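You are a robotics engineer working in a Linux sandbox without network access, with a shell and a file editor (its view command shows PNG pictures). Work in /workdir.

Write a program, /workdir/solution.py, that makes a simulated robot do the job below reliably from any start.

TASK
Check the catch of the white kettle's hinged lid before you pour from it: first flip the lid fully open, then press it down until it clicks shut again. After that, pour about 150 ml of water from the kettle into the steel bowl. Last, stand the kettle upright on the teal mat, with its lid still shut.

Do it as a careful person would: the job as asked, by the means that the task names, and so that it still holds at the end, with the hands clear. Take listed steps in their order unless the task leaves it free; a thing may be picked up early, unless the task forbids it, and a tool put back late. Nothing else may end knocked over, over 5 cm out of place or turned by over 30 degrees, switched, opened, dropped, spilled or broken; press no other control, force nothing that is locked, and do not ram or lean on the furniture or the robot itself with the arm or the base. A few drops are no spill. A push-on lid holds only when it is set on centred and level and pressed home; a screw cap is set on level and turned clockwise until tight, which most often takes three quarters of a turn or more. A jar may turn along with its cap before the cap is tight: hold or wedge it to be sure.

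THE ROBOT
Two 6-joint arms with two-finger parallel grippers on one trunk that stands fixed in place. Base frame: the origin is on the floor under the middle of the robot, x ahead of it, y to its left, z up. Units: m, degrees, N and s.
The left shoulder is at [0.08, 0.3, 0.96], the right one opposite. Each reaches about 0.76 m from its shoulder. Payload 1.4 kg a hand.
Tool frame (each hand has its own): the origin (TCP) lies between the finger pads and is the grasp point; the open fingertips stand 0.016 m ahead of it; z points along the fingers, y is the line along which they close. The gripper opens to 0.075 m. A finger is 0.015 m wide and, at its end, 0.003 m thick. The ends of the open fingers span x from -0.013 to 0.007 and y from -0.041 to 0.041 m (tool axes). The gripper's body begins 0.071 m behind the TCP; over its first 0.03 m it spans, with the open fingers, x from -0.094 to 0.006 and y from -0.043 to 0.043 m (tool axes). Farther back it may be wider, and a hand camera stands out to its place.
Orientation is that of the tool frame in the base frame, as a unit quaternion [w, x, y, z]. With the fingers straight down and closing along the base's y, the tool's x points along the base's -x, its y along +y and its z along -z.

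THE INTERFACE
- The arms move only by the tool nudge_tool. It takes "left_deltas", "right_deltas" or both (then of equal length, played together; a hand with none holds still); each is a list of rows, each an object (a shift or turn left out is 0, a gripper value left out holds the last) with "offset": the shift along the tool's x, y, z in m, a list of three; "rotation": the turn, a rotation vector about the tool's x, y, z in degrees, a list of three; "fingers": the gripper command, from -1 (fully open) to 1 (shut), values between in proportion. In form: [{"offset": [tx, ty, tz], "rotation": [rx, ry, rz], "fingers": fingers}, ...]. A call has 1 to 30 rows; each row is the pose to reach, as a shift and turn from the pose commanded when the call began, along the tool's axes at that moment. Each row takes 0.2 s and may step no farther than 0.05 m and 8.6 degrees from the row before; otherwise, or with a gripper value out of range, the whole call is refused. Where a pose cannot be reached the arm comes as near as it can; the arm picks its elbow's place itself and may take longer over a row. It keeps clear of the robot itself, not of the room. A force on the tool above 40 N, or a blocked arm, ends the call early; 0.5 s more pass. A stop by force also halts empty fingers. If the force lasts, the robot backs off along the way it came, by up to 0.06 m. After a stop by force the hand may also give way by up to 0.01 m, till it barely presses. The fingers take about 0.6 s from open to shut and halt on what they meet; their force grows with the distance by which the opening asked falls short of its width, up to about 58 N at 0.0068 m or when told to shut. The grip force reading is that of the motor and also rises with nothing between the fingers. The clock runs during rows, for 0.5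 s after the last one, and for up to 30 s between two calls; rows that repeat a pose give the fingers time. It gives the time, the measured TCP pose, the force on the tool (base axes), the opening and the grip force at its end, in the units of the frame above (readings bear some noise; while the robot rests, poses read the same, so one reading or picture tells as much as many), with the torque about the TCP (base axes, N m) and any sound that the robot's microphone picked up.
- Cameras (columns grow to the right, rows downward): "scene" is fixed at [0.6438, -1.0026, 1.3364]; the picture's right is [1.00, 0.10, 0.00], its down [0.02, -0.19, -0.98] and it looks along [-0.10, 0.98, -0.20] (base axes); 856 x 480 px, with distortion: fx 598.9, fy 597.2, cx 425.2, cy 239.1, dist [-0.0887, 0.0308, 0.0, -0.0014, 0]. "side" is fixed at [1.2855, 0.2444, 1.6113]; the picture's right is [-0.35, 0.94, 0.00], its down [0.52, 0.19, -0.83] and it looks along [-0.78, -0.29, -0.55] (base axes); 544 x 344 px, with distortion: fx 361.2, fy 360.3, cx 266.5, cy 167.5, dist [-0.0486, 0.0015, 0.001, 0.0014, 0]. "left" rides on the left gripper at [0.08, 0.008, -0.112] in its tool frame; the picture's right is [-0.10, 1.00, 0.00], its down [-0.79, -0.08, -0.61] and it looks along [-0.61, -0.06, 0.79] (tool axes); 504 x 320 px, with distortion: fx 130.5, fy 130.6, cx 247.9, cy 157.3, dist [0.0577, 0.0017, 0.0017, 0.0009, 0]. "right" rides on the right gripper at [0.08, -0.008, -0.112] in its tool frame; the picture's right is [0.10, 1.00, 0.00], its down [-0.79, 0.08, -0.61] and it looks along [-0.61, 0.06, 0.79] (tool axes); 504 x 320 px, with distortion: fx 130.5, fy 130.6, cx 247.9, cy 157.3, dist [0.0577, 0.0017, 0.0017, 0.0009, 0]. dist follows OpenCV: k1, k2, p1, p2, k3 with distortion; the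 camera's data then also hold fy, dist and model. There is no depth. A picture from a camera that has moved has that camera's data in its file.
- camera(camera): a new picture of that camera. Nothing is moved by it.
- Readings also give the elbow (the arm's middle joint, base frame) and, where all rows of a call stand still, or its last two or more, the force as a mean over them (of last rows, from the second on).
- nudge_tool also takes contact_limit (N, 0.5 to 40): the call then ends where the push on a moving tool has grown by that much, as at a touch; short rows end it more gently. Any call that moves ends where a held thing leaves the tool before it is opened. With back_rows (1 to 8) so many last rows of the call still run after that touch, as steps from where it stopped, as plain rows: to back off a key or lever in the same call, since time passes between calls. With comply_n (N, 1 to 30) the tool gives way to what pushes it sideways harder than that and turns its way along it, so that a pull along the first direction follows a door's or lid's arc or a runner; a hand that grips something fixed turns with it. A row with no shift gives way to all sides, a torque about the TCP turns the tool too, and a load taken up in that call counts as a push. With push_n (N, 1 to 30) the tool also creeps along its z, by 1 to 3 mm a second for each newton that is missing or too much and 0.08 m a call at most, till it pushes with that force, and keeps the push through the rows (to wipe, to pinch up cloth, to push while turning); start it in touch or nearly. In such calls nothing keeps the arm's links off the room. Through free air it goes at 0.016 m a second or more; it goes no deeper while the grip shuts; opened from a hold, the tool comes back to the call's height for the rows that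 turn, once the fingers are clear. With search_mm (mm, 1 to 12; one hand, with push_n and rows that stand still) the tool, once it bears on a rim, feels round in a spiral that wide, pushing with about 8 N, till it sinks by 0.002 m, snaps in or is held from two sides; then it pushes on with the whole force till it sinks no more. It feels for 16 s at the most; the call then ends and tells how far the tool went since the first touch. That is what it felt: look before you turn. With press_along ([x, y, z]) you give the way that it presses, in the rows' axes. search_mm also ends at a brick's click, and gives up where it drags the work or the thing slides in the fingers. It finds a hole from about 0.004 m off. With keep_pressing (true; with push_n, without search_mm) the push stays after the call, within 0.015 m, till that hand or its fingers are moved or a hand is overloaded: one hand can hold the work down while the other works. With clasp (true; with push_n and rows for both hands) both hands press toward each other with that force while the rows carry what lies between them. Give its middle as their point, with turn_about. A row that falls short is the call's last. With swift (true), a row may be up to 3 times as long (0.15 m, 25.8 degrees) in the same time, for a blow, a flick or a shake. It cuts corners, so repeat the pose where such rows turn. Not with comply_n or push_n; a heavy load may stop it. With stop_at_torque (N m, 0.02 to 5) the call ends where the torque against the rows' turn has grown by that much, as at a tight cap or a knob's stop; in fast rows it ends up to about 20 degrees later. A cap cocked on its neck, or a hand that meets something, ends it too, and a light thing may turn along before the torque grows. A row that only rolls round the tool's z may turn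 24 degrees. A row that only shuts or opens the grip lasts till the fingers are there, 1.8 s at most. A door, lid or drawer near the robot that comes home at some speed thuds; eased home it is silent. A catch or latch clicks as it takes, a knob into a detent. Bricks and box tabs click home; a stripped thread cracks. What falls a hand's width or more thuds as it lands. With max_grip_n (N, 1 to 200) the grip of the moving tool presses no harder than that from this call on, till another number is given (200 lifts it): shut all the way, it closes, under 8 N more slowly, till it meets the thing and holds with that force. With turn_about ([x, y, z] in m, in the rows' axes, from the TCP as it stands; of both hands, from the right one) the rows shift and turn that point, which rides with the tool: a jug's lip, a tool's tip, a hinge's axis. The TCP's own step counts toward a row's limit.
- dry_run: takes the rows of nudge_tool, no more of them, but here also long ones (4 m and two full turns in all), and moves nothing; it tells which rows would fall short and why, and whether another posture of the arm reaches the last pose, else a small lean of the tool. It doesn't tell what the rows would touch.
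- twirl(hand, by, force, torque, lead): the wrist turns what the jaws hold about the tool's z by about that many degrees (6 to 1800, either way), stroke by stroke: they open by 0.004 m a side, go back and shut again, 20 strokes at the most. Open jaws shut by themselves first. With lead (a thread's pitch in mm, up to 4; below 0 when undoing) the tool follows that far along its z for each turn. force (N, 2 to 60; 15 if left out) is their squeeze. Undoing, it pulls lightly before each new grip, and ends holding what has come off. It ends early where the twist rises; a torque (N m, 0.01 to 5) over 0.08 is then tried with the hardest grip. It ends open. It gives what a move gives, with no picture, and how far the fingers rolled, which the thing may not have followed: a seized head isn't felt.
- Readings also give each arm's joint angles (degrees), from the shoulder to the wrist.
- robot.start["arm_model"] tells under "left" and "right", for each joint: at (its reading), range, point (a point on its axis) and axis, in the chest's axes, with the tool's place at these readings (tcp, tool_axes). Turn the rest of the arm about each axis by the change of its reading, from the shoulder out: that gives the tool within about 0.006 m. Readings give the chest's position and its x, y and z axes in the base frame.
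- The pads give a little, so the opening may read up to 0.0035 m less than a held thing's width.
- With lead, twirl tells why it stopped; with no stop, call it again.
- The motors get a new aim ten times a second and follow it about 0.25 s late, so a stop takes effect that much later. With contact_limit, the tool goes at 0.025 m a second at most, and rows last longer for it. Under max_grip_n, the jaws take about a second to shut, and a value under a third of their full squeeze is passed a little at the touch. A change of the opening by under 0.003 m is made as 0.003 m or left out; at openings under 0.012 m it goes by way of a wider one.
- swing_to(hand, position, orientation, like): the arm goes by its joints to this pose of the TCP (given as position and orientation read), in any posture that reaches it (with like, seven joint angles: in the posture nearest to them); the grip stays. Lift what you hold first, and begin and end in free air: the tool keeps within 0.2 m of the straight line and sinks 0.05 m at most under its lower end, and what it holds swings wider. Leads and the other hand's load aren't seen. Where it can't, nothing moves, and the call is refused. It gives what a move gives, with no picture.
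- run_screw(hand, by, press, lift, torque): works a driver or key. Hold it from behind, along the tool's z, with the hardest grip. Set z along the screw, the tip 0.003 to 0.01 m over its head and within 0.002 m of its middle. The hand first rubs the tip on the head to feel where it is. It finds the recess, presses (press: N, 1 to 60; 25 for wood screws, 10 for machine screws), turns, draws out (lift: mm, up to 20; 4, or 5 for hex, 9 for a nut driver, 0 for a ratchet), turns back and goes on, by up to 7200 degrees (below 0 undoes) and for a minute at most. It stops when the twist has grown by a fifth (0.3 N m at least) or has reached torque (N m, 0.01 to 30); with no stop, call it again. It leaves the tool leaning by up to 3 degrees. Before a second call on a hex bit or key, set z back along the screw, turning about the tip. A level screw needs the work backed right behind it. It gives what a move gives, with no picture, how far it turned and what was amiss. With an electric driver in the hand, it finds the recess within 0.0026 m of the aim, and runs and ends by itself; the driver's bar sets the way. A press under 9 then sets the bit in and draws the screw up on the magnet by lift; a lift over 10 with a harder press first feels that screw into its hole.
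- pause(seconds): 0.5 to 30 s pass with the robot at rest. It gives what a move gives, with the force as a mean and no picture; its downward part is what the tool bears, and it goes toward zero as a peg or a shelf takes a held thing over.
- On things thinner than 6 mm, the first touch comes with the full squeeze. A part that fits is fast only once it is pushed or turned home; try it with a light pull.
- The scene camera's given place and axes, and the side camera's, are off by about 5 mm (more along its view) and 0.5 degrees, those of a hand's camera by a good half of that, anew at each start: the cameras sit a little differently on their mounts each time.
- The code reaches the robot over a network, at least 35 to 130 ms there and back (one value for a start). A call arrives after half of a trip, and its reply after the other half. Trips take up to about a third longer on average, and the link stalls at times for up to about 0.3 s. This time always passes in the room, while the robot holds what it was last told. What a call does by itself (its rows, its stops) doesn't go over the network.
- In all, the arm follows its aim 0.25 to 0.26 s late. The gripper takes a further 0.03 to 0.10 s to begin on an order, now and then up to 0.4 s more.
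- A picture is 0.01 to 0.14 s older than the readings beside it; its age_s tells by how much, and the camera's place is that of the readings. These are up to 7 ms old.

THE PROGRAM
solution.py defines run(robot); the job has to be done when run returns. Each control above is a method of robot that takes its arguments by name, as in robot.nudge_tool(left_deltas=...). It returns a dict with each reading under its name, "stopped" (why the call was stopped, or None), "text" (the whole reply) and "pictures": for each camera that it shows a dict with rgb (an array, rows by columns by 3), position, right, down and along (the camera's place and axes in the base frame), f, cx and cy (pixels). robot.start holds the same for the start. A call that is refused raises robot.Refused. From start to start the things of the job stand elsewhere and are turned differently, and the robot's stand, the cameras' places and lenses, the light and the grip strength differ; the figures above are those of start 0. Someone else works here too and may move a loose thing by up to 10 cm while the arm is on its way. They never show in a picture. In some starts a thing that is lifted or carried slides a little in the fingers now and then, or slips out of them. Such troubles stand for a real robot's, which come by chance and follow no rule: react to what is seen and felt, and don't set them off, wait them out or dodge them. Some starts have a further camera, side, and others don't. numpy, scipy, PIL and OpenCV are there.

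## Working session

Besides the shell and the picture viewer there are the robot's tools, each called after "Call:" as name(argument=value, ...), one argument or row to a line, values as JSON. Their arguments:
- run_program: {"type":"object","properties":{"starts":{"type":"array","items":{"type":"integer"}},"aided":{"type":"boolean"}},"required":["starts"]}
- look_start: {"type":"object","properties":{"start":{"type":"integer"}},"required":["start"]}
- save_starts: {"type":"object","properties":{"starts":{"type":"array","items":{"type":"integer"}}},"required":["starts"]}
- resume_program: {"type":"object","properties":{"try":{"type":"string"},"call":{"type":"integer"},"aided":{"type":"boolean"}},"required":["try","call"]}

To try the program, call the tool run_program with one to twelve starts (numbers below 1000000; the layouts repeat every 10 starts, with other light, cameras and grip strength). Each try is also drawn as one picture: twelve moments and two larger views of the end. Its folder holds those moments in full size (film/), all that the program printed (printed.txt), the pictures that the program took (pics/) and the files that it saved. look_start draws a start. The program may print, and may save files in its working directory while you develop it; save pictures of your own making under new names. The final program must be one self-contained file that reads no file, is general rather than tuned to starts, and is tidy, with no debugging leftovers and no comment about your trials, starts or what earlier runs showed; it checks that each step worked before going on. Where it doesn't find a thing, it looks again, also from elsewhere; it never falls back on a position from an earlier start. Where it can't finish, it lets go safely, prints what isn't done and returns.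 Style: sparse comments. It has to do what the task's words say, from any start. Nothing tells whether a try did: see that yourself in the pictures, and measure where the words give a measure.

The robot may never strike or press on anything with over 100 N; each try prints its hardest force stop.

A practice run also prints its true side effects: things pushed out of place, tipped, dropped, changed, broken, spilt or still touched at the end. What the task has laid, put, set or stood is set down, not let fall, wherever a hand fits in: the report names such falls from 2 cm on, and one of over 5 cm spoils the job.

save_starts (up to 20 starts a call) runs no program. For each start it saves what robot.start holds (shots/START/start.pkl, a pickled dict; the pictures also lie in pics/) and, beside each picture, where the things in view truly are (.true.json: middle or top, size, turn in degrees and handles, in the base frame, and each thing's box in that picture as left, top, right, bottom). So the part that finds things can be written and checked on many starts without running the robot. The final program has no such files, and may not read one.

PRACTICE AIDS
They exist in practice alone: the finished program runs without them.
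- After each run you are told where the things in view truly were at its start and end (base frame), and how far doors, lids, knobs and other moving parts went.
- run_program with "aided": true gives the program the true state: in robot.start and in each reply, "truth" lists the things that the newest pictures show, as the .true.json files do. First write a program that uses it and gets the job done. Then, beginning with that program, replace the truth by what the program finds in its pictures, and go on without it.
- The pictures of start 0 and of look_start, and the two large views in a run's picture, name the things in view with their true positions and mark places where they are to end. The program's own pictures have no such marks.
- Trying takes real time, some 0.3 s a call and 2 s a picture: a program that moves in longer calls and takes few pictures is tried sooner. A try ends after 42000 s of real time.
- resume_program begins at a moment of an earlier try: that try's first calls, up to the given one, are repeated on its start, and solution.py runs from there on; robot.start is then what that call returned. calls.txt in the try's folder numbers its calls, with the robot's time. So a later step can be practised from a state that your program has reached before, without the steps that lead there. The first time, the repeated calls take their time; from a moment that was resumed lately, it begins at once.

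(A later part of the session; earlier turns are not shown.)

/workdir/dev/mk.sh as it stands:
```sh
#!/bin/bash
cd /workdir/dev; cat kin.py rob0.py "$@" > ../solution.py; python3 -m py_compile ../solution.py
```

```bash
cd /workdir; ls; wc -l src/*; cat src/mk.sh; cat src/a_geom.py src/b_see.py
```

```text
__pycache__
dev
pics
runs
shots
solution.py
src
start0
tmp
  152 src/a_geom.py
  268 src/b_see.py
  133 src/c_arm.py
  461 src/d_job.py
    2 src/mk.sh
    4 src/x_dry.py
   31 src/x_exp.py
   70 src/x_log.py
 1121 total
#!/bin/bash
cd /workdir/src; cat a_geom.py b_see.py c_arm.py d_job.py "$@" > ../solution.py; python3 -m py_compile ../solution.py
"""Checks the kettle's lid catch, pours 150 ml into the bowl and stands the kettle on the mat.

Poses are 4 x 4 matrices. The kettle's frame has its origin under the middle of the lid and x toward the handle.
"""
import contextlib
import copy

import cv2
import numpy as np
from scipy.spatial.transform import Rotation

X, Y, Z = np.eye(3)
inv, norm = np.linalg.inv, np.linalg.norm

TABLE = 0.9
KNOB = np.array([-0.0124, 0, 0.2206])
HINGE = np.array([0.059, 0, 0.199])
SPOUT = np.array([-0.082, 0, 0.195])
BOWL_RADIUS, BOWL_HEIGHT = 0.13, 0.125
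MAT_HALF, MAT_HEIGHT = 0.0925, 0.006
STIFFNESS = np.array([80, 80, 80, 10, 10, 10])  # N m per radian, shoulder to wrist


class Trouble(Exception):
    pass


class Refusal(Trouble):
    pass


# ---- geometry

def unit(v):
    return np.asarray(v, float) / norm(v, axis=-1, keepdims=True)


def wrap(deg):
    return (deg + 180) % 360 - 180


def radial(deg):
    a = np.radians(deg)
    return np.stack([np.cos(a), np.sin(a), np.zeros_like(a)], -1)


def heading(v):
    return np.degrees(np.arctan2(v[..., 1], v[..., 0]))


def turn(axis, deg):
    vectors = np.multiply.outer(np.radians(deg), unit(axis))
    return Rotation.from_rotvec(vectors.reshape(-1, 3)).as_matrix().reshape(vectors.shape + (3,))


def pose(R=np.eye(3), p=(0, 0, 0)):
    T = np.zeros(np.broadcast_shapes(np.shape(R)[:-2], np.shape(p)[:-1]) + (4, 4))
    T[..., :3, :3], T[..., :3, 3], T[..., 3, 3] = R, p, 1
    return T


def shift(T, d):
    return pose(T[..., :3, :3], T[..., :3, 3] + d)


def about(point, axis, deg):
    R = turn(axis, deg)
    return pose(R, point - R @ point)


def apply(T, p):
    return np.asarray(p, float) @ np.swapaxes(T[..., :3, :3], -1, -2) + (T[..., None, :3, 3] if np.ndim(p) > 1 else T[..., :3, 3])


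def twist(A, B):
    return Rotation.from_matrix(np.swapaxes(A[..., :3, :3], -1, -2) @ B[..., :3, :3]).as_rotvec()


def apart(A, B):
    return norm(A[..., :3, 3] - B[..., :3, 3], axis=-1), np.degrees(norm(twist(A, B), axis=-1))


def blend(A, B, t):
    t = np.asarray(t, float)[..., None]
    return pose(A[..., :3, :3] @ Rotation.from_rotvec(twist(A, B) * t).as_matrix(), A[..., :3, 3] * (1 - t) + B[..., :3, 3] * t)


def standing(place, yaw):
    return pose(turn(Z, yaw), place)


def yaw_of(T):
    return heading(T[..., :3, 0])


class Chain:
    """Kinematics of one arm: yaw, three pitches, wrist yaw, roll."""

    def __init__(self, start, side):
        model, used = start["arm_model"][side], [0, 1, 3, 4, 5, 6]
        chest = pose(np.array(start["chest axes"]).T, start["chest position"])
        self.at = np.array(model["at"])[used]
        self.low, self.high = np.array(model["range"])[used].T
        self.points = apply(chest, np.array(model["point"])[used])
        self.axes = unit(np.array(model["axis"])[used] @ chest[:3, :3].T)
        self.tool = chest @ pose(Rotation.from_matrix(np.array(model["tool_axes"]).T).as_matrix(), model["tcp"])
        P, A, self.square = self.lines(np.array([0, 0, 90, 90, 90, 0.]))
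        wrist = np.array([P[5][0], P[5][1], P[4][2]])
        self.wrist = apply(inv(self.square), wrist)
        self.signs = np.sign([A[0][2], A[4][0], A[5][2]])
        self.base, self.shoulder = P[0], P[1] - P[0]
        self.upper, self.fore, self.neck = norm(P[2] - P[1]), norm(P[3] - P[2]), norm(wrist - P[3])
        self.crook = np.degrees(np.arctan2(P[3][2] - P[2][2], P[3][0] - P[2][0]))

    def lines(self, q):
        """A point and the direction of each joint's axis, and the tool's pose."""
        T, points, axes = np.eye(4), [], []
        for i, (point, axis) in enumerate(zip(self.points, self.axes)):
            T = T @ about(point, axis, q[..., i] - self.at[i])
            points.append(apply(T, point))
            axes.append(T[..., :3, :3] @ axis)
        return points, axes, T @ self.tool

    def forward(self, q):
        return self.lines(np.asarray(q, float))[2]

    def inverse(self, T):
        w = apply(T, self.wrist) - self.base
        R = turn(Z, -heading(w)) @ T[..., :3, :3]
        pitch = np.degrees(np.arctan2(R[..., 0, 2], R[..., 2, 2])) % 360
        side = np.degrees(np.arcsin(np.clip(R[..., 1, 2], -1, 1)))
        roll = yaw_of(turn(X, -side) @ turn(Y, 180 - pitch) @ R @ self.square[:3, :3].T)
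        r = norm(w[..., :2], axis=-1) - self.shoulder[0] - self.neck * np.sin(np.radians(pitch))
        h = w[..., 2] - self.shoulder[2] - self.neck * np.cos(np.radians(pitch))
        bend = np.arccos(np.clip((r * r + h * h - self.upper ** 2 - self.fore ** 2) / (2 * self.upper * self.fore), -1, 1))
        lean = np.degrees(np.arctan2(r, h) - np.arctan2(self.fore * np.sin(bend), self.upper + self.fore * np.cos(bend)))
        elbow = np.degrees(bend) + self.crook
        return np.stack([heading(w) * self.signs[0], lean, elbow, wrap(pitch - lean - elbow),
                         90 + side * self.signs[1], roll * self.signs[2]], -1)

    def sag(self, q, force, point):
        """How far each joint gives, in degrees, under a force (base axes) at a point (tool axes)."""
        points, axes, T = self.lines(q)
        torques = [np.sum(a * np.cross(apply(T, point) - p, force), -1) for p, a in zip(points, axes)]
        return np.degrees(np.stack(torques, -1) / STIFFNESS)

    def margin(self, T, force=None, point=None):
        """Degrees left to the nearest joint limit or to a stretched elbow, also for the command that bears a force."""
        q = self.inverse(T)
        postures = np.array([q] if force is None else [q, q - self.sag(q, force, point)])
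        limits = np.minimum(postures - self.low, self.high - postures).min(-1)
        return np.minimum(limits, (postures[..., 2] - self.crook - 20) / 2).min(0)


# ---- seeing: known outlines are fitted to the edges in a picture

class View:
    """A picture with its camera; T takes camera coordinates to the base frame."""

    def __init__(self, picture):
        self.rgb = np.asarray(picture["rgb"], np.float32)[..., :3]
        axes = np.array([picture["right"], picture["down"], picture["along"]], float).T
        self.T = pose(Rotation.from_matrix(axes).as_matrix(), picture["position"])
        self.focal = np.array([picture["f"], picture.get("fy", picture["f"])])
        self.centre = np.array([picture["cx"], picture["cy"]])
        self.distortion = picture.get("dist", [0] * 5)
        self.size = np.array(self.rgb.shape[1::-1])
        gray = cv2.GaussianBlur(self.rgb.mean(2), (0, 0), 0.6)
        self.gray = gray / np.float32(np.percentile(gray, 90))
        self.mask = np.zeros(gray.shape, np.uint8)

    def project(self, P):
        P = (P - self.T[:3, 3]) @ self.T[:3, :3]
        x, y = np.moveaxis(P[..., :2] / np.maximum(P[..., 2:], 1e-3), -1, 0)
        k1, k2, p1, p2, k3 = self.distortion
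        r2 = np.minimum(x * x + y * y, 9 if k1 > 0 else 2.5)
        k = 1 + r2 * (k1 + r2 * (k2 + r2 * k3))
        bent = [x * k + 2 * p1 * x * y + p2 * (r2 + 2 * x * x), y * k + p1 * (r2 + 2 * y * y) + 2 * p2 * x * y]
        return np.stack(bent, -1) * self.focal + self.centre

    def shows(self, P):
        uv = self.project(P)
        ahead = (P - self.T[:3, 3]) @ self.T[:3, 2] > 0.02
        return ahead & np.all((uv > 3) & (uv < self.size - 4), -1) & (sample(self.mask, uv) == 0)

    def hide(self, P):
        hull = cv2.convexHull(self.project(P).round().astype(np.int32))
        cv2.fillConvexPoly(self.mask, hull, 255)
        cv2.polylines(self.mask, [hull], True, 255, 8)

    def hide_gripper(self, tool, opening):
        blocks = [[(x, y, z) for x in (-0.094, 0.006) for y in (-0.045, 0.045) for z in (-0.097, -0.069)],
                  [0.03 * e + (-0.044, 0, z) for e in radial(np.arange(0, 360, 20)) for z in (-0.09, -0.14)]]
        finger = np.array([(0.003, 0, 0.017), (-0.011, 0, 0.017), (0.003, 0.004, 0.017), (-0.011, 0.004, 0.017),
                           (0.008, 0, -0.07), (0.008, 0.028, -0.065), (-0.09, 0, -0.06), (-0.09, 0.025, -0.06)])
        blocks += [(finger + opening / 2 * Y) * [1, s, 1] for s in (1, -1)]
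        for block in blocks:
            self.hide(apply(tool, block))


def sample(image, uv):
    flat = np.asarray(uv, np.float32).reshape(-1, 2)
    grid = np.concatenate([flat, np.zeros((1024 - len(flat) % 1024, 2), np.float32)]).reshape(-1, 1024, 2)
    values = cv2.remap(image, grid, None, cv2.INTER_LINEAR, borderMode=cv2.BORDER_REPLICATE)
    return values.reshape((-1,) + image.shape[2:])[:len(flat)].reshape(uv.shape[:-1] + image.shape[2:])


def edges(points, across, polarity):
    """Outline samples as rows: point, direction across the edge, and 1 if brighter that way, -1 if darker, else 0."""
    return np.column_stack([points, unit(np.broadcast_to(across, points.shape)), np.full(len(points), polarity)])


def ring(radius, height, eye, polarity, toward, angles):
    """A level circle; toward is the way across it, as a radial and an upward part."""
    e = radial(angles)
    points = e * radius + height * Z
    across = np.cross(np.cross(Z, e), eye - points)
    return edges(points, across * np.sign(np.sum(across * (toward[0] * e + toward[1] * Z), 1, keepdims=True) + 1e-12), polarity)


def limb(r, z, eye, polarity, centre=np.zeros(3)):
    """The silhouette of a body of revolution with this profile."""
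    eye = eye - centre
    nr, nz = unit(np.column_stack([np.gradient(z), -np.gradient(r)])).T
    cos = (nr * r + nz * (z - eye[2])) / (nr * norm(eye[:2]) + 1e-9)
    r, z, nr, nz, cos = (v[np.abs(cos) < 1, None] for v in (r, z, nr, nz, cos))
    sides = [radial(heading(eye) + s * np.degrees(np.arccos(cos[:, 0]))) for s in (1, -1)]
    return np.concatenate([edges(e * r + z * Z + centre, e * nr + nz * Z, polarity) for e in sides])


def tube(line, radius, eye):
    along, sight = unit(np.gradient(line, axis=0)), eye - line
    toward = sight - along * np.sum(sight * along, 1, keepdims=True)
    distance = norm(toward, axis=1, keepdims=True)
    sideways, k = unit(np.cross(along, sight)), np.minimum(radius / distance, 0.9)
    keep = distance[:, 0] > 1.5 * radius
    normals = [s * np.sqrt(1 - k * k) * sideways + k * toward / distance for s in (1, -1)]
    return np.concatenate([edges((line + radius * n)[keep], n[keep], 1) for n in normals])


def handle_line():
    corners = np.array([(0.063, 0, 0.177), (0.1194, 0, 0.1824), (0.1288, 0, 0.0489), (0.076, 0, 0.034)])
    t = np.linspace(0, 1, 6)[:, None]
    upper, lower = [(1 - t) ** 2 * c * unit(a - b) + t * t * c * unit(d - b) + b
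                    for a, b, d, c in [(*corners[:3], 0.034), (*corners[1:], 0.028)]]
    return np.concatenate([np.linspace(corners[0], upper[0], 12)[:-1], upper, np.linspace(upper[-1], lower[0], 14)[1:-1],
                           lower, np.linspace(lower[-1], corners[3], 5)[1:-1]])


HANDLE = handle_line()
SHELL = np.array([r * e + z * Z for e in radial(np.arange(0, 360, 30)) for r, z in ((0.08, 0), (0.07, 0.1), (0.06, 0.2))])


def wall(z):
    return np.polyval(np.polyfit([0.02, 0.1, 0.18], [0.0776, 0.0703, 0.0606], 2), z)


def unhidden(E, eye, handle):
    P = E[:, :3]
    sight = unit(eye - P)
    Q = P[:, None] + sight[:, None] * np.arange(0.006, 0.2, 0.006)[:, None]
    r, z = norm(Q[..., :2], axis=-1), Q[..., 2]
    hidden = np.any((z > 0.001) & (z < 0.209 - 0.012 * (r / 0.058) ** 2) & (r < wall(np.clip(z, 0.02, 0.18)) - 0.0015), 1)
    if handle:
        v = HANDLE - P[:, None]
        t = np.sum(v * sight[:, None], 2)
        hidden |= np.any((t > 0.012) & (np.sum(v * v, 2) - t * t < 0.0102 ** 2), 1)
    return E[~hidden]


def round_parts(eye, step, gap):
    """The kettle's wall, foot and lid, leaving out this many degrees to both sides of the spout."""
    angles = np.arange(0, 360, step)
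    top = angles[(np.abs(angles - 180) >= gap) & (np.abs(wrap(angles)) >= gap / 2)]
    z, dome, e = np.arange(0.025, 0.166, step * 0.0016), np.linspace(1, 0.1, 30), radial(top)
    sight = eye - (0.0579 * e + 0.2 * Z)
    far = (np.sum(sight * e, 1) < 0) & (np.sum(sight * (0.42 * e + Z), 1) > 0)
    return [limb(wall(z), z, eye, 0), ring(0.0792, 0, eye, 1, (1, -1), angles), ring(0.0776, 0.0134, eye, 1, (0, 1), angles),
            ring(0.0583, 0.193, eye, -1, (0, 1), top), ring(0.0579, 0.2, eye, 1, (1, 1), top)[far],
            limb(0.0579 * dome, 0.2104 - 0.0104 * dome ** 2, eye, 1)]


def round_outline(eye):
    return unhidden(np.concatenate(round_parts(eye, 9, 0)), eye, False)


def kettle_outline(eye):
    head, z = np.radians(np.linspace(-80, 85, 12)), np.linspace(0.04, 0.143, 10)
    parts = round_parts(eye, 5, 40) + [tube(HANDLE[:14], 0.0114, eye), tube(HANDLE[14:], 0.0108, eye)]
    parts.append(limb(0.0117 * np.cos(head) ** 0.6, KNOB[2] + 0.0049 * np.sin(head), eye, 1, KNOB * X))
    for e, s in ((radial(-113.1), -1), (radial(-92.5), 1)):  # the sides of the gauge
        if unit(eye - 0.07 * e - 0.1 * Z) @ e > 0.35:
            parts.append(edges(np.outer(wall(z) + 0.0005, e) + np.outer(z, Z), s * np.cross(Z, e), 1))
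    return unhidden(np.concatenate(parts), eye, True)


def bowl_outline(eye):
    angles, z = np.arange(0, 360, 5), np.linspace(0.002, 0.11, 24)
    r = np.interp(z, [0, 0.012, 0.03, 0.042, 0.055, 0.07, 0.085, 0.1, 0.112],
                  [0.0563, 0.0696, 0.0882, 0.0986, 0.1065, 0.1128, 0.1172, 0.1195, 0.1207])
    facing = radial(angles) @ radial(heading(eye))
    return np.concatenate([ring(BOWL_RADIUS, 0.1235, eye, 0, (1, 0), angles), limb(r, z, eye, 0),
                           ring(0.1229, 0.12, eye, 0, (1, 0), angles[facing < 0.3]), ring(0.0563, 0, eye, 0, (1, 0), angles[facing > 0.6])])


def mat_outline(eye):
    return np.concatenate([edges(n * MAT_HALF + np.outer(np.linspace(-0.075, 0.075, 16), np.cross(Z, n))
                                 + Z * MAT_HEIGHT * (eye @ n < MAT_HALF), n, -1) for n in radial(np.arange(4) * 90)])


def match(view, T, outline, reach):
    """Looks across each sample in view for an edge. Gives the points, the normals in the picture,
    the edges' offsets and the offsets to be tolerated (pixels), and the edges' strengths."""
    E = outline(apply(inv(T), view.T[:3, 3]))
    E = E[view.shows(apply(T, E[:, :3]))]
    P = apply(T, E[:, :3])
    uv = view.project(P)
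    per_metre = (view.project(P + 1e-4 * E[:, 3:6] @ T[:3, :3].T) - uv) / 1e-4 + 1e-9
    n = unit(per_metre)
    slack = np.hypot(0.65, 0.0005 * norm(per_metre, axis=1))
    steps = np.arange(-reach - 1.5, reach + 1.51, 0.5)
    grid = uv[:, None, None] + steps[:, None, None] * n[:, None, None] + np.array([[-1], [0], [1]]) * (n[:, ::-1] * [1, -1])[:, None, None]
    line = sample(view.gray, grid).mean(2)
    g = line[:, 4:] - line[:, :-4]
    g = np.where(E[:, 6:] == 0, np.abs(g), g * E[:, 6:])
    left, g, right, steps = g[:, :-2], g[:, 1:-1], g[:, 2:], steps[3:-3]
    peak = (g >= right) & (g > left)
    best = np.arange(len(P)), np.argmax(np.where(peak, np.minimum(g, 0.2) * np.exp(-0.7 * (steps / reach) ** 2), -1), 1)
    offset = steps[best[1]] + 0.25 * np.clip((left - right) / (left - 2 * g + right - 1e-9), -1, 1)[best]
    return P, n, offset, slack, (np.clip((g - 0.015) / 0.07, 0, 1) * peak)[best]


def fit(view, outline, prior, spread, reaches, pivot=(0, 0, 0.1)):
    """Refines a pose, whose spread is given in its own axes (m, degrees). Gives it with the share of the outline found."""
    spread = np.array(spread) * np.r_[1, 1, 1, np.radians([1, 1, 1])]

    def at(x):
        return prior @ pose(p=pivot) @ pose(Rotation.from_rotvec(x[3:]).as_matrix(), x[:3]) @ inv(pose(p=pivot))

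    x = np.zeros(6)
    for reach in reaches:
        P, n, offset, slack, strength = match(view, at(x), outline, reach)
        if len(P) < 20:
            return at(x), 0
        own, uv = apply(inv(at(x)), P), view.project(P)
        J = np.stack([np.sum((view.project(apply(at(x + d), own)) - uv) * n, 1) / 1e-5 for d in np.eye(6) * 1e-5], 1)
        step = np.zeros(6)
        for scale in np.array([0.8, 0.5, 0.3, 0.3]) * reach:
            weight = 0.15 * strength / slack ** 2 / (1 + ((offset - J @ step) / np.maximum(scale, slack)) ** 2) ** 2
            step = np.linalg.solve((J.T * weight) @ J + np.diag(spread ** -2), (J.T * weight) @ offset - x / spread ** 2)
        x = x + step
    return at(x), np.mean(strength * np.exp(-0.5 * ((offset - J @ step) / slack) ** 2))


def best_of(fits):
    return max(fits, key=lambda f: f[1])


def yaw_scores(view, T, yaws):
    """How well the kettle's outline agrees with the picture when it is turned about the axis of T."""
    scores = []
    for yaw in yaws:
        _, _, offset, slack, strength = match(view, T @ standing((0, 0, 0), yaw - yaw_of(T)), kettle_outline, 4)
        scores.append(np.sum(strength * np.exp(-0.1 * (offset / slack) ** 2) - 0.35))
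    return np.array(scores)


PLACES = np.array([(x, y, TABLE) for x in np.arange(0.3, 0.95, 0.008) for y in np.arange(-0.6, 0.6, 0.008)])
CORNERS = np.array([(0, 0, 0)] + [(x, y, z) for x in (-1, 1) for y in (-1, 1) for z in (-1, 1)])
FIXED_SPREAD = [0.02, 0.02, 0.012, 0.5, 0.5, 8]
HAND_SPREAD = [0.015, 0.015, 0.015, 3, 3, 4]


def find_near(view, K):
    """Finds the kettle in a hand camera's picture, searching ever farther round where it is expected."""
    T, score = fit(view, kettle_outline, K, HAND_SPREAD, (6, 4, 3, 3, 3))
    for size, reaches in ((0.011, (12, 8, 6, 4, 3, 3)), (0.024, (24, 16, 12, 8, 6, 4, 3, 3))):
        if score < 0.66:
            T, score = best_of([(T, score)] + [fit(view, kettle_outline, K @ pose(p=size * d), HAND_SPREAD, reaches) for d in CORNERS])
    fits = [fit(view, kettle_outline, T @ standing((0, 0, 0), a), HAND_SPREAD, (8, 5, 3, 3)) for a in range(-18, 19, 6)]
    return max(fits, key=lambda f: yaw_scores(view, f[0], [yaw_of(f[0])])[0] - 0.4 * abs(wrap(yaw_of(f[0]) - yaw_of(T))))


def find_round(view, outline, last=None):
    """Searches the table for an upright body of revolution, unless it still stands about where it was last."""
    if last is not None:
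        T, score = fit(view, outline, pose(p=last), FIXED_SPREAD, (12, 8, 6, 4, 3, 2))
        if score > 0.5:
            return T, score
    eye = view.T[:3, 3] - PLACES
    E = outline(np.array([np.median(norm(eye[:, :2], axis=1)), 0, eye[0, 2]]))
    T = standing(PLACES, heading(eye))
    P = apply(T, E[:, :3])
    uv = view.project(P)
    n = unit(view.project(apply(T, E[:, :3] + 1e-4 * E[:, 3:6])) - uv + 1e-12)
    soft = np.log(cv2.GaussianBlur(view.gray, (0, 0), 1.8) + 0.15)
    slope = sample(np.dstack([cv2.Sobel(soft, -1, 1, 0), cv2.Sobel(soft, -1, 0, 1)]) / 8, uv)
    across, along = np.sum(slope * n, -1), np.abs(np.sum(slope * n[..., ::-1] * [1, -1], -1))
    evidence = np.where(E[:, 6] == 0, (np.abs(across) - 0.7 * along) / 0.03, (across * E[:, 6] - 0.7 * along) / 0.08)
    score = np.mean(np.clip(evidence, -0.3, 1) * view.shows(P), 1)
    fits = []
    for _ in range(4):
        place = PLACES[np.argmax(score)]
        score[norm(PLACES - place, axis=1) < 0.04] = -1
        fits.append(fit(view, outline, pose(p=place), FIXED_SPREAD, (6, 4, 3, 2, 2)))
    return best_of(fits)


def find_mat(view, kettle):
    r, g, b = [c / np.median(c) for c in cv2.GaussianBlur(view.rgb, (0, 0), 0.7).transpose(2, 0, 1)]
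    view = copy.deepcopy(view)
    view.gray = np.clip(((g + b) / 2 - r - np.abs(g - b)) / (g + b + 0.1), 0, 0.3).astype(np.float32) * 1.5
    view.hide(apply(kettle, SHELL))
    teal = ((sample(view.gray, view.project(PLACES)) > 0.2) & view.shows(PLACES)).reshape(-1, 150).astype(np.float32)
    if teal.sum() < 12:
        return np.eye(4), 0
    near = PLACES[(teal.ravel() > 0) & (norm(PLACES - PLACES[np.argmax(cv2.blur(teal, (23, 23)))], axis=1) < 0.2)]
    starts = [standing(np.r_[centre, TABLE], yaw) for yaw in range(0, 90, 15)
              for centre in (near[:, :2].mean(0), cv2.minEnclosingCircle(near[:, :2].astype(np.float32))[0])]
    return best_of([fit(view, mat_outline, T, [0.03, 0.03, 0.002, 0.3, 0.3, 15], (12, 8, 6, 4, 3, 2), (0, 0, 0)) for T in starts])
```

```bash
cd /workdir; cat src/c_arm.py
```

```text
# ---- moving

class Link:
    """The robot with its newest readings and the sounds heard so far."""

    def __init__(self, robot):
        self.robot, self.reply, self.clicks = robot, robot.start, 0

    def call(self, name, **arguments):
        try:
            self.reply = getattr(self.robot, name)(**arguments)
        except self.robot.Refused as refusal:
            raise Refusal(f"a move was refused ({refusal})") from refusal
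        self.clicks += "click" in self.reply["text"].lower()
        return self.reply

    def view(self, camera):
        return View(self.robot.camera(camera=camera)["pictures"][camera])


class Arm:
    """One arm. The goal is where the tool should read; the command leads it by the give of the soft joints."""

    def __init__(self, link, side):
        self.link, self.side = link, side
        self.chain = Chain(link.robot.start, side)
        self.command = self.goal = self.now
        self.bias, self.force, self.point = np.zeros(6), np.zeros(3), np.zeros(3)

    def read(self, name):
        return self.link.reply[f"{self.side}_{name}"]

    @property
    def now(self):
        return pose(Rotation.from_quat(np.roll(self.read("orientation"), -1)).as_matrix(), self.read("position"))

    @property
    def opening(self):
        return self.read("finger_gap")

    def load(self, point):
        """The weight at a point of the tool that explains the wrist's sag, friction and all."""
        q = self.chain.inverse(self.now)
        return (q - self.chain.inverse(self.command))[3] / self.chain.sag(q, -Z, point)[3]

    def aim(self, T, force, point, extra=0):
        q = self.chain.inverse(T)
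        q = q - self.chain.sag(q, force, point) + self.bias + extra
        return self.chain.forward(np.clip(q, self.chain.low + 0.3, self.chain.high - 0.3))

    def check(self, reply):
        if reply["stopped"] or "out of reach" in reply["text"]:
            self.command = self.goal = self.now
            self.bias, self.force = np.zeros(6), np.zeros(3)
            raise Trouble(f"the {self.side} arm was stopped ({reply['stopped'] or 'out of reach'})")

    def rows(self, poses, fingers=None, **options):
        for first in range(0, len(poses), 30):
            part = np.array(poses[first:first + 30])
            rows = [{"offset": offset.tolist(), "rotation": np.degrees(rotation).tolist(), **({} if fingers is None else {"fingers": fingers})}
                    for offset, rotation in zip(apply(inv(self.command), part[:, :3, 3]), twist(self.command, part))]
            reply = self.link.call("nudge_tool", **{self.side + "_deltas": rows}, **options)
            self.command = part[-1]
            self.check(reply)

    def hop(self, T):
        reply = self.link.call("swing_to", hand=self.side, position=T[:3, 3].tolist(), like=np.insert(self.chain.inverse(T), 2, 0).tolist(),
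                               orientation=np.roll(Rotation.from_matrix(T[:3, :3]).as_quat(), 1).tolist())
        self.command = T
        self.check(reply)

    def way(self, targets, by_joints=False):
        stops, t = [self.goal, *targets], np.linspace(0, 1, 21)[1:]
        if by_joints:
            q = self.chain.inverse(np.array(stops))
            return self.chain.forward(np.concatenate([a + np.outer(t, b - a) for a, b in zip(q, q[1:])]))
        return np.concatenate([blend(A, B, t) for A, B in zip(stops, stops[1:])])

    def go(self, *targets, force=None, point=None, by_joints=False, step=0.03, fingers=None):
        """Moves through the targets while the force borne changes evenly to the one given."""
        force = self.force if force is None else force
        self.point = self.point if point is None else point
        way = self.way(targets, by_joints)
        forces = self.force + np.outer(np.linspace(0, 1, len(way) + 1)[1:], force - self.force)
        aims = np.concatenate([[self.command], self.aim(way, forces, self.point)])
        distance, angle = apart(aims[:-1], aims[1:])
        length = np.r_[0, np.cumsum(np.maximum(distance, angle / 200) / step + 1e-9)]
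        at = np.interp(np.linspace(0, length[-1], int(np.ceil(length[-1])) + 1)[1:], length, np.arange(len(length)))
        k = np.minimum(at.astype(int), len(length) - 2)
        poses = blend(aims[k], aims[k + 1], at - k)
        self.goal, self.force = way[-1], force
        # Rows that end with a large lead count as blocked, so a loaded arm goes in short swings.
        if np.abs(self.chain.inverse(self.goal) - self.chain.inverse(poses[-1])).max() < 6 and step < 0.04:
            self.rows(poses, fingers)
        else:
            for T in poses:
                self.hop(T)

    def settle(self, target, tolerance=0.002, **options):
        self.go(target, **options)
        for _ in range(4):
            distance, angle = apart(self.goal, self.now)
            if distance < tolerance and angle < 700 * tolerance:
                break
            error = self.chain.inverse(self.goal) - self.chain.inverse(self.now)
            self.bias = np.clip(self.bias + 0.8 * error, -4, 4)
            self.go(self.goal)

    def grip(self, fingers, **options):
        self.rows([self.command] * 2, fingers, **options)

    def relax(self):
        """Stays where the hand is and stops pushing."""
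        self.bias = np.zeros(6)
        self.go(self.now, force=np.zeros(3), step=0.039)

    def view(self):
        view = self.link.view(self.side)
        view.hide_gripper(self.now, self.opening)
        return view


HAND = np.array([(-0.005, 0, -0.005, 0.03), (-0.025, 0, -0.05, 0.045), (-0.044, 0, -0.09, 0.06), (-0.044, 0, -0.166, 0.05),
                 (0.03, 0, -0.115, 0.025), (0.075, 0, -0.115, 0.03)])
BODY = np.concatenate([np.column_stack([SHELL, np.zeros(len(SHELL))]), [(*SPOUT, 0), (0.055, -0.095, 0.02, 0.015), (0.125, 0, 0.04, 0.012)]])


def clearance(T, balls, place, radius, height):
    """The distance from balls (middle, radius) that ride on T to an upright cylinder."""
    P = apply(T, balls[:, :3]) - place
    return np.min(np.hypot(np.maximum(norm(P[..., :2], axis=-1) - radius, 0), np.maximum(P[..., 2] - height, 0)) - balls[:, 3], -1)
```

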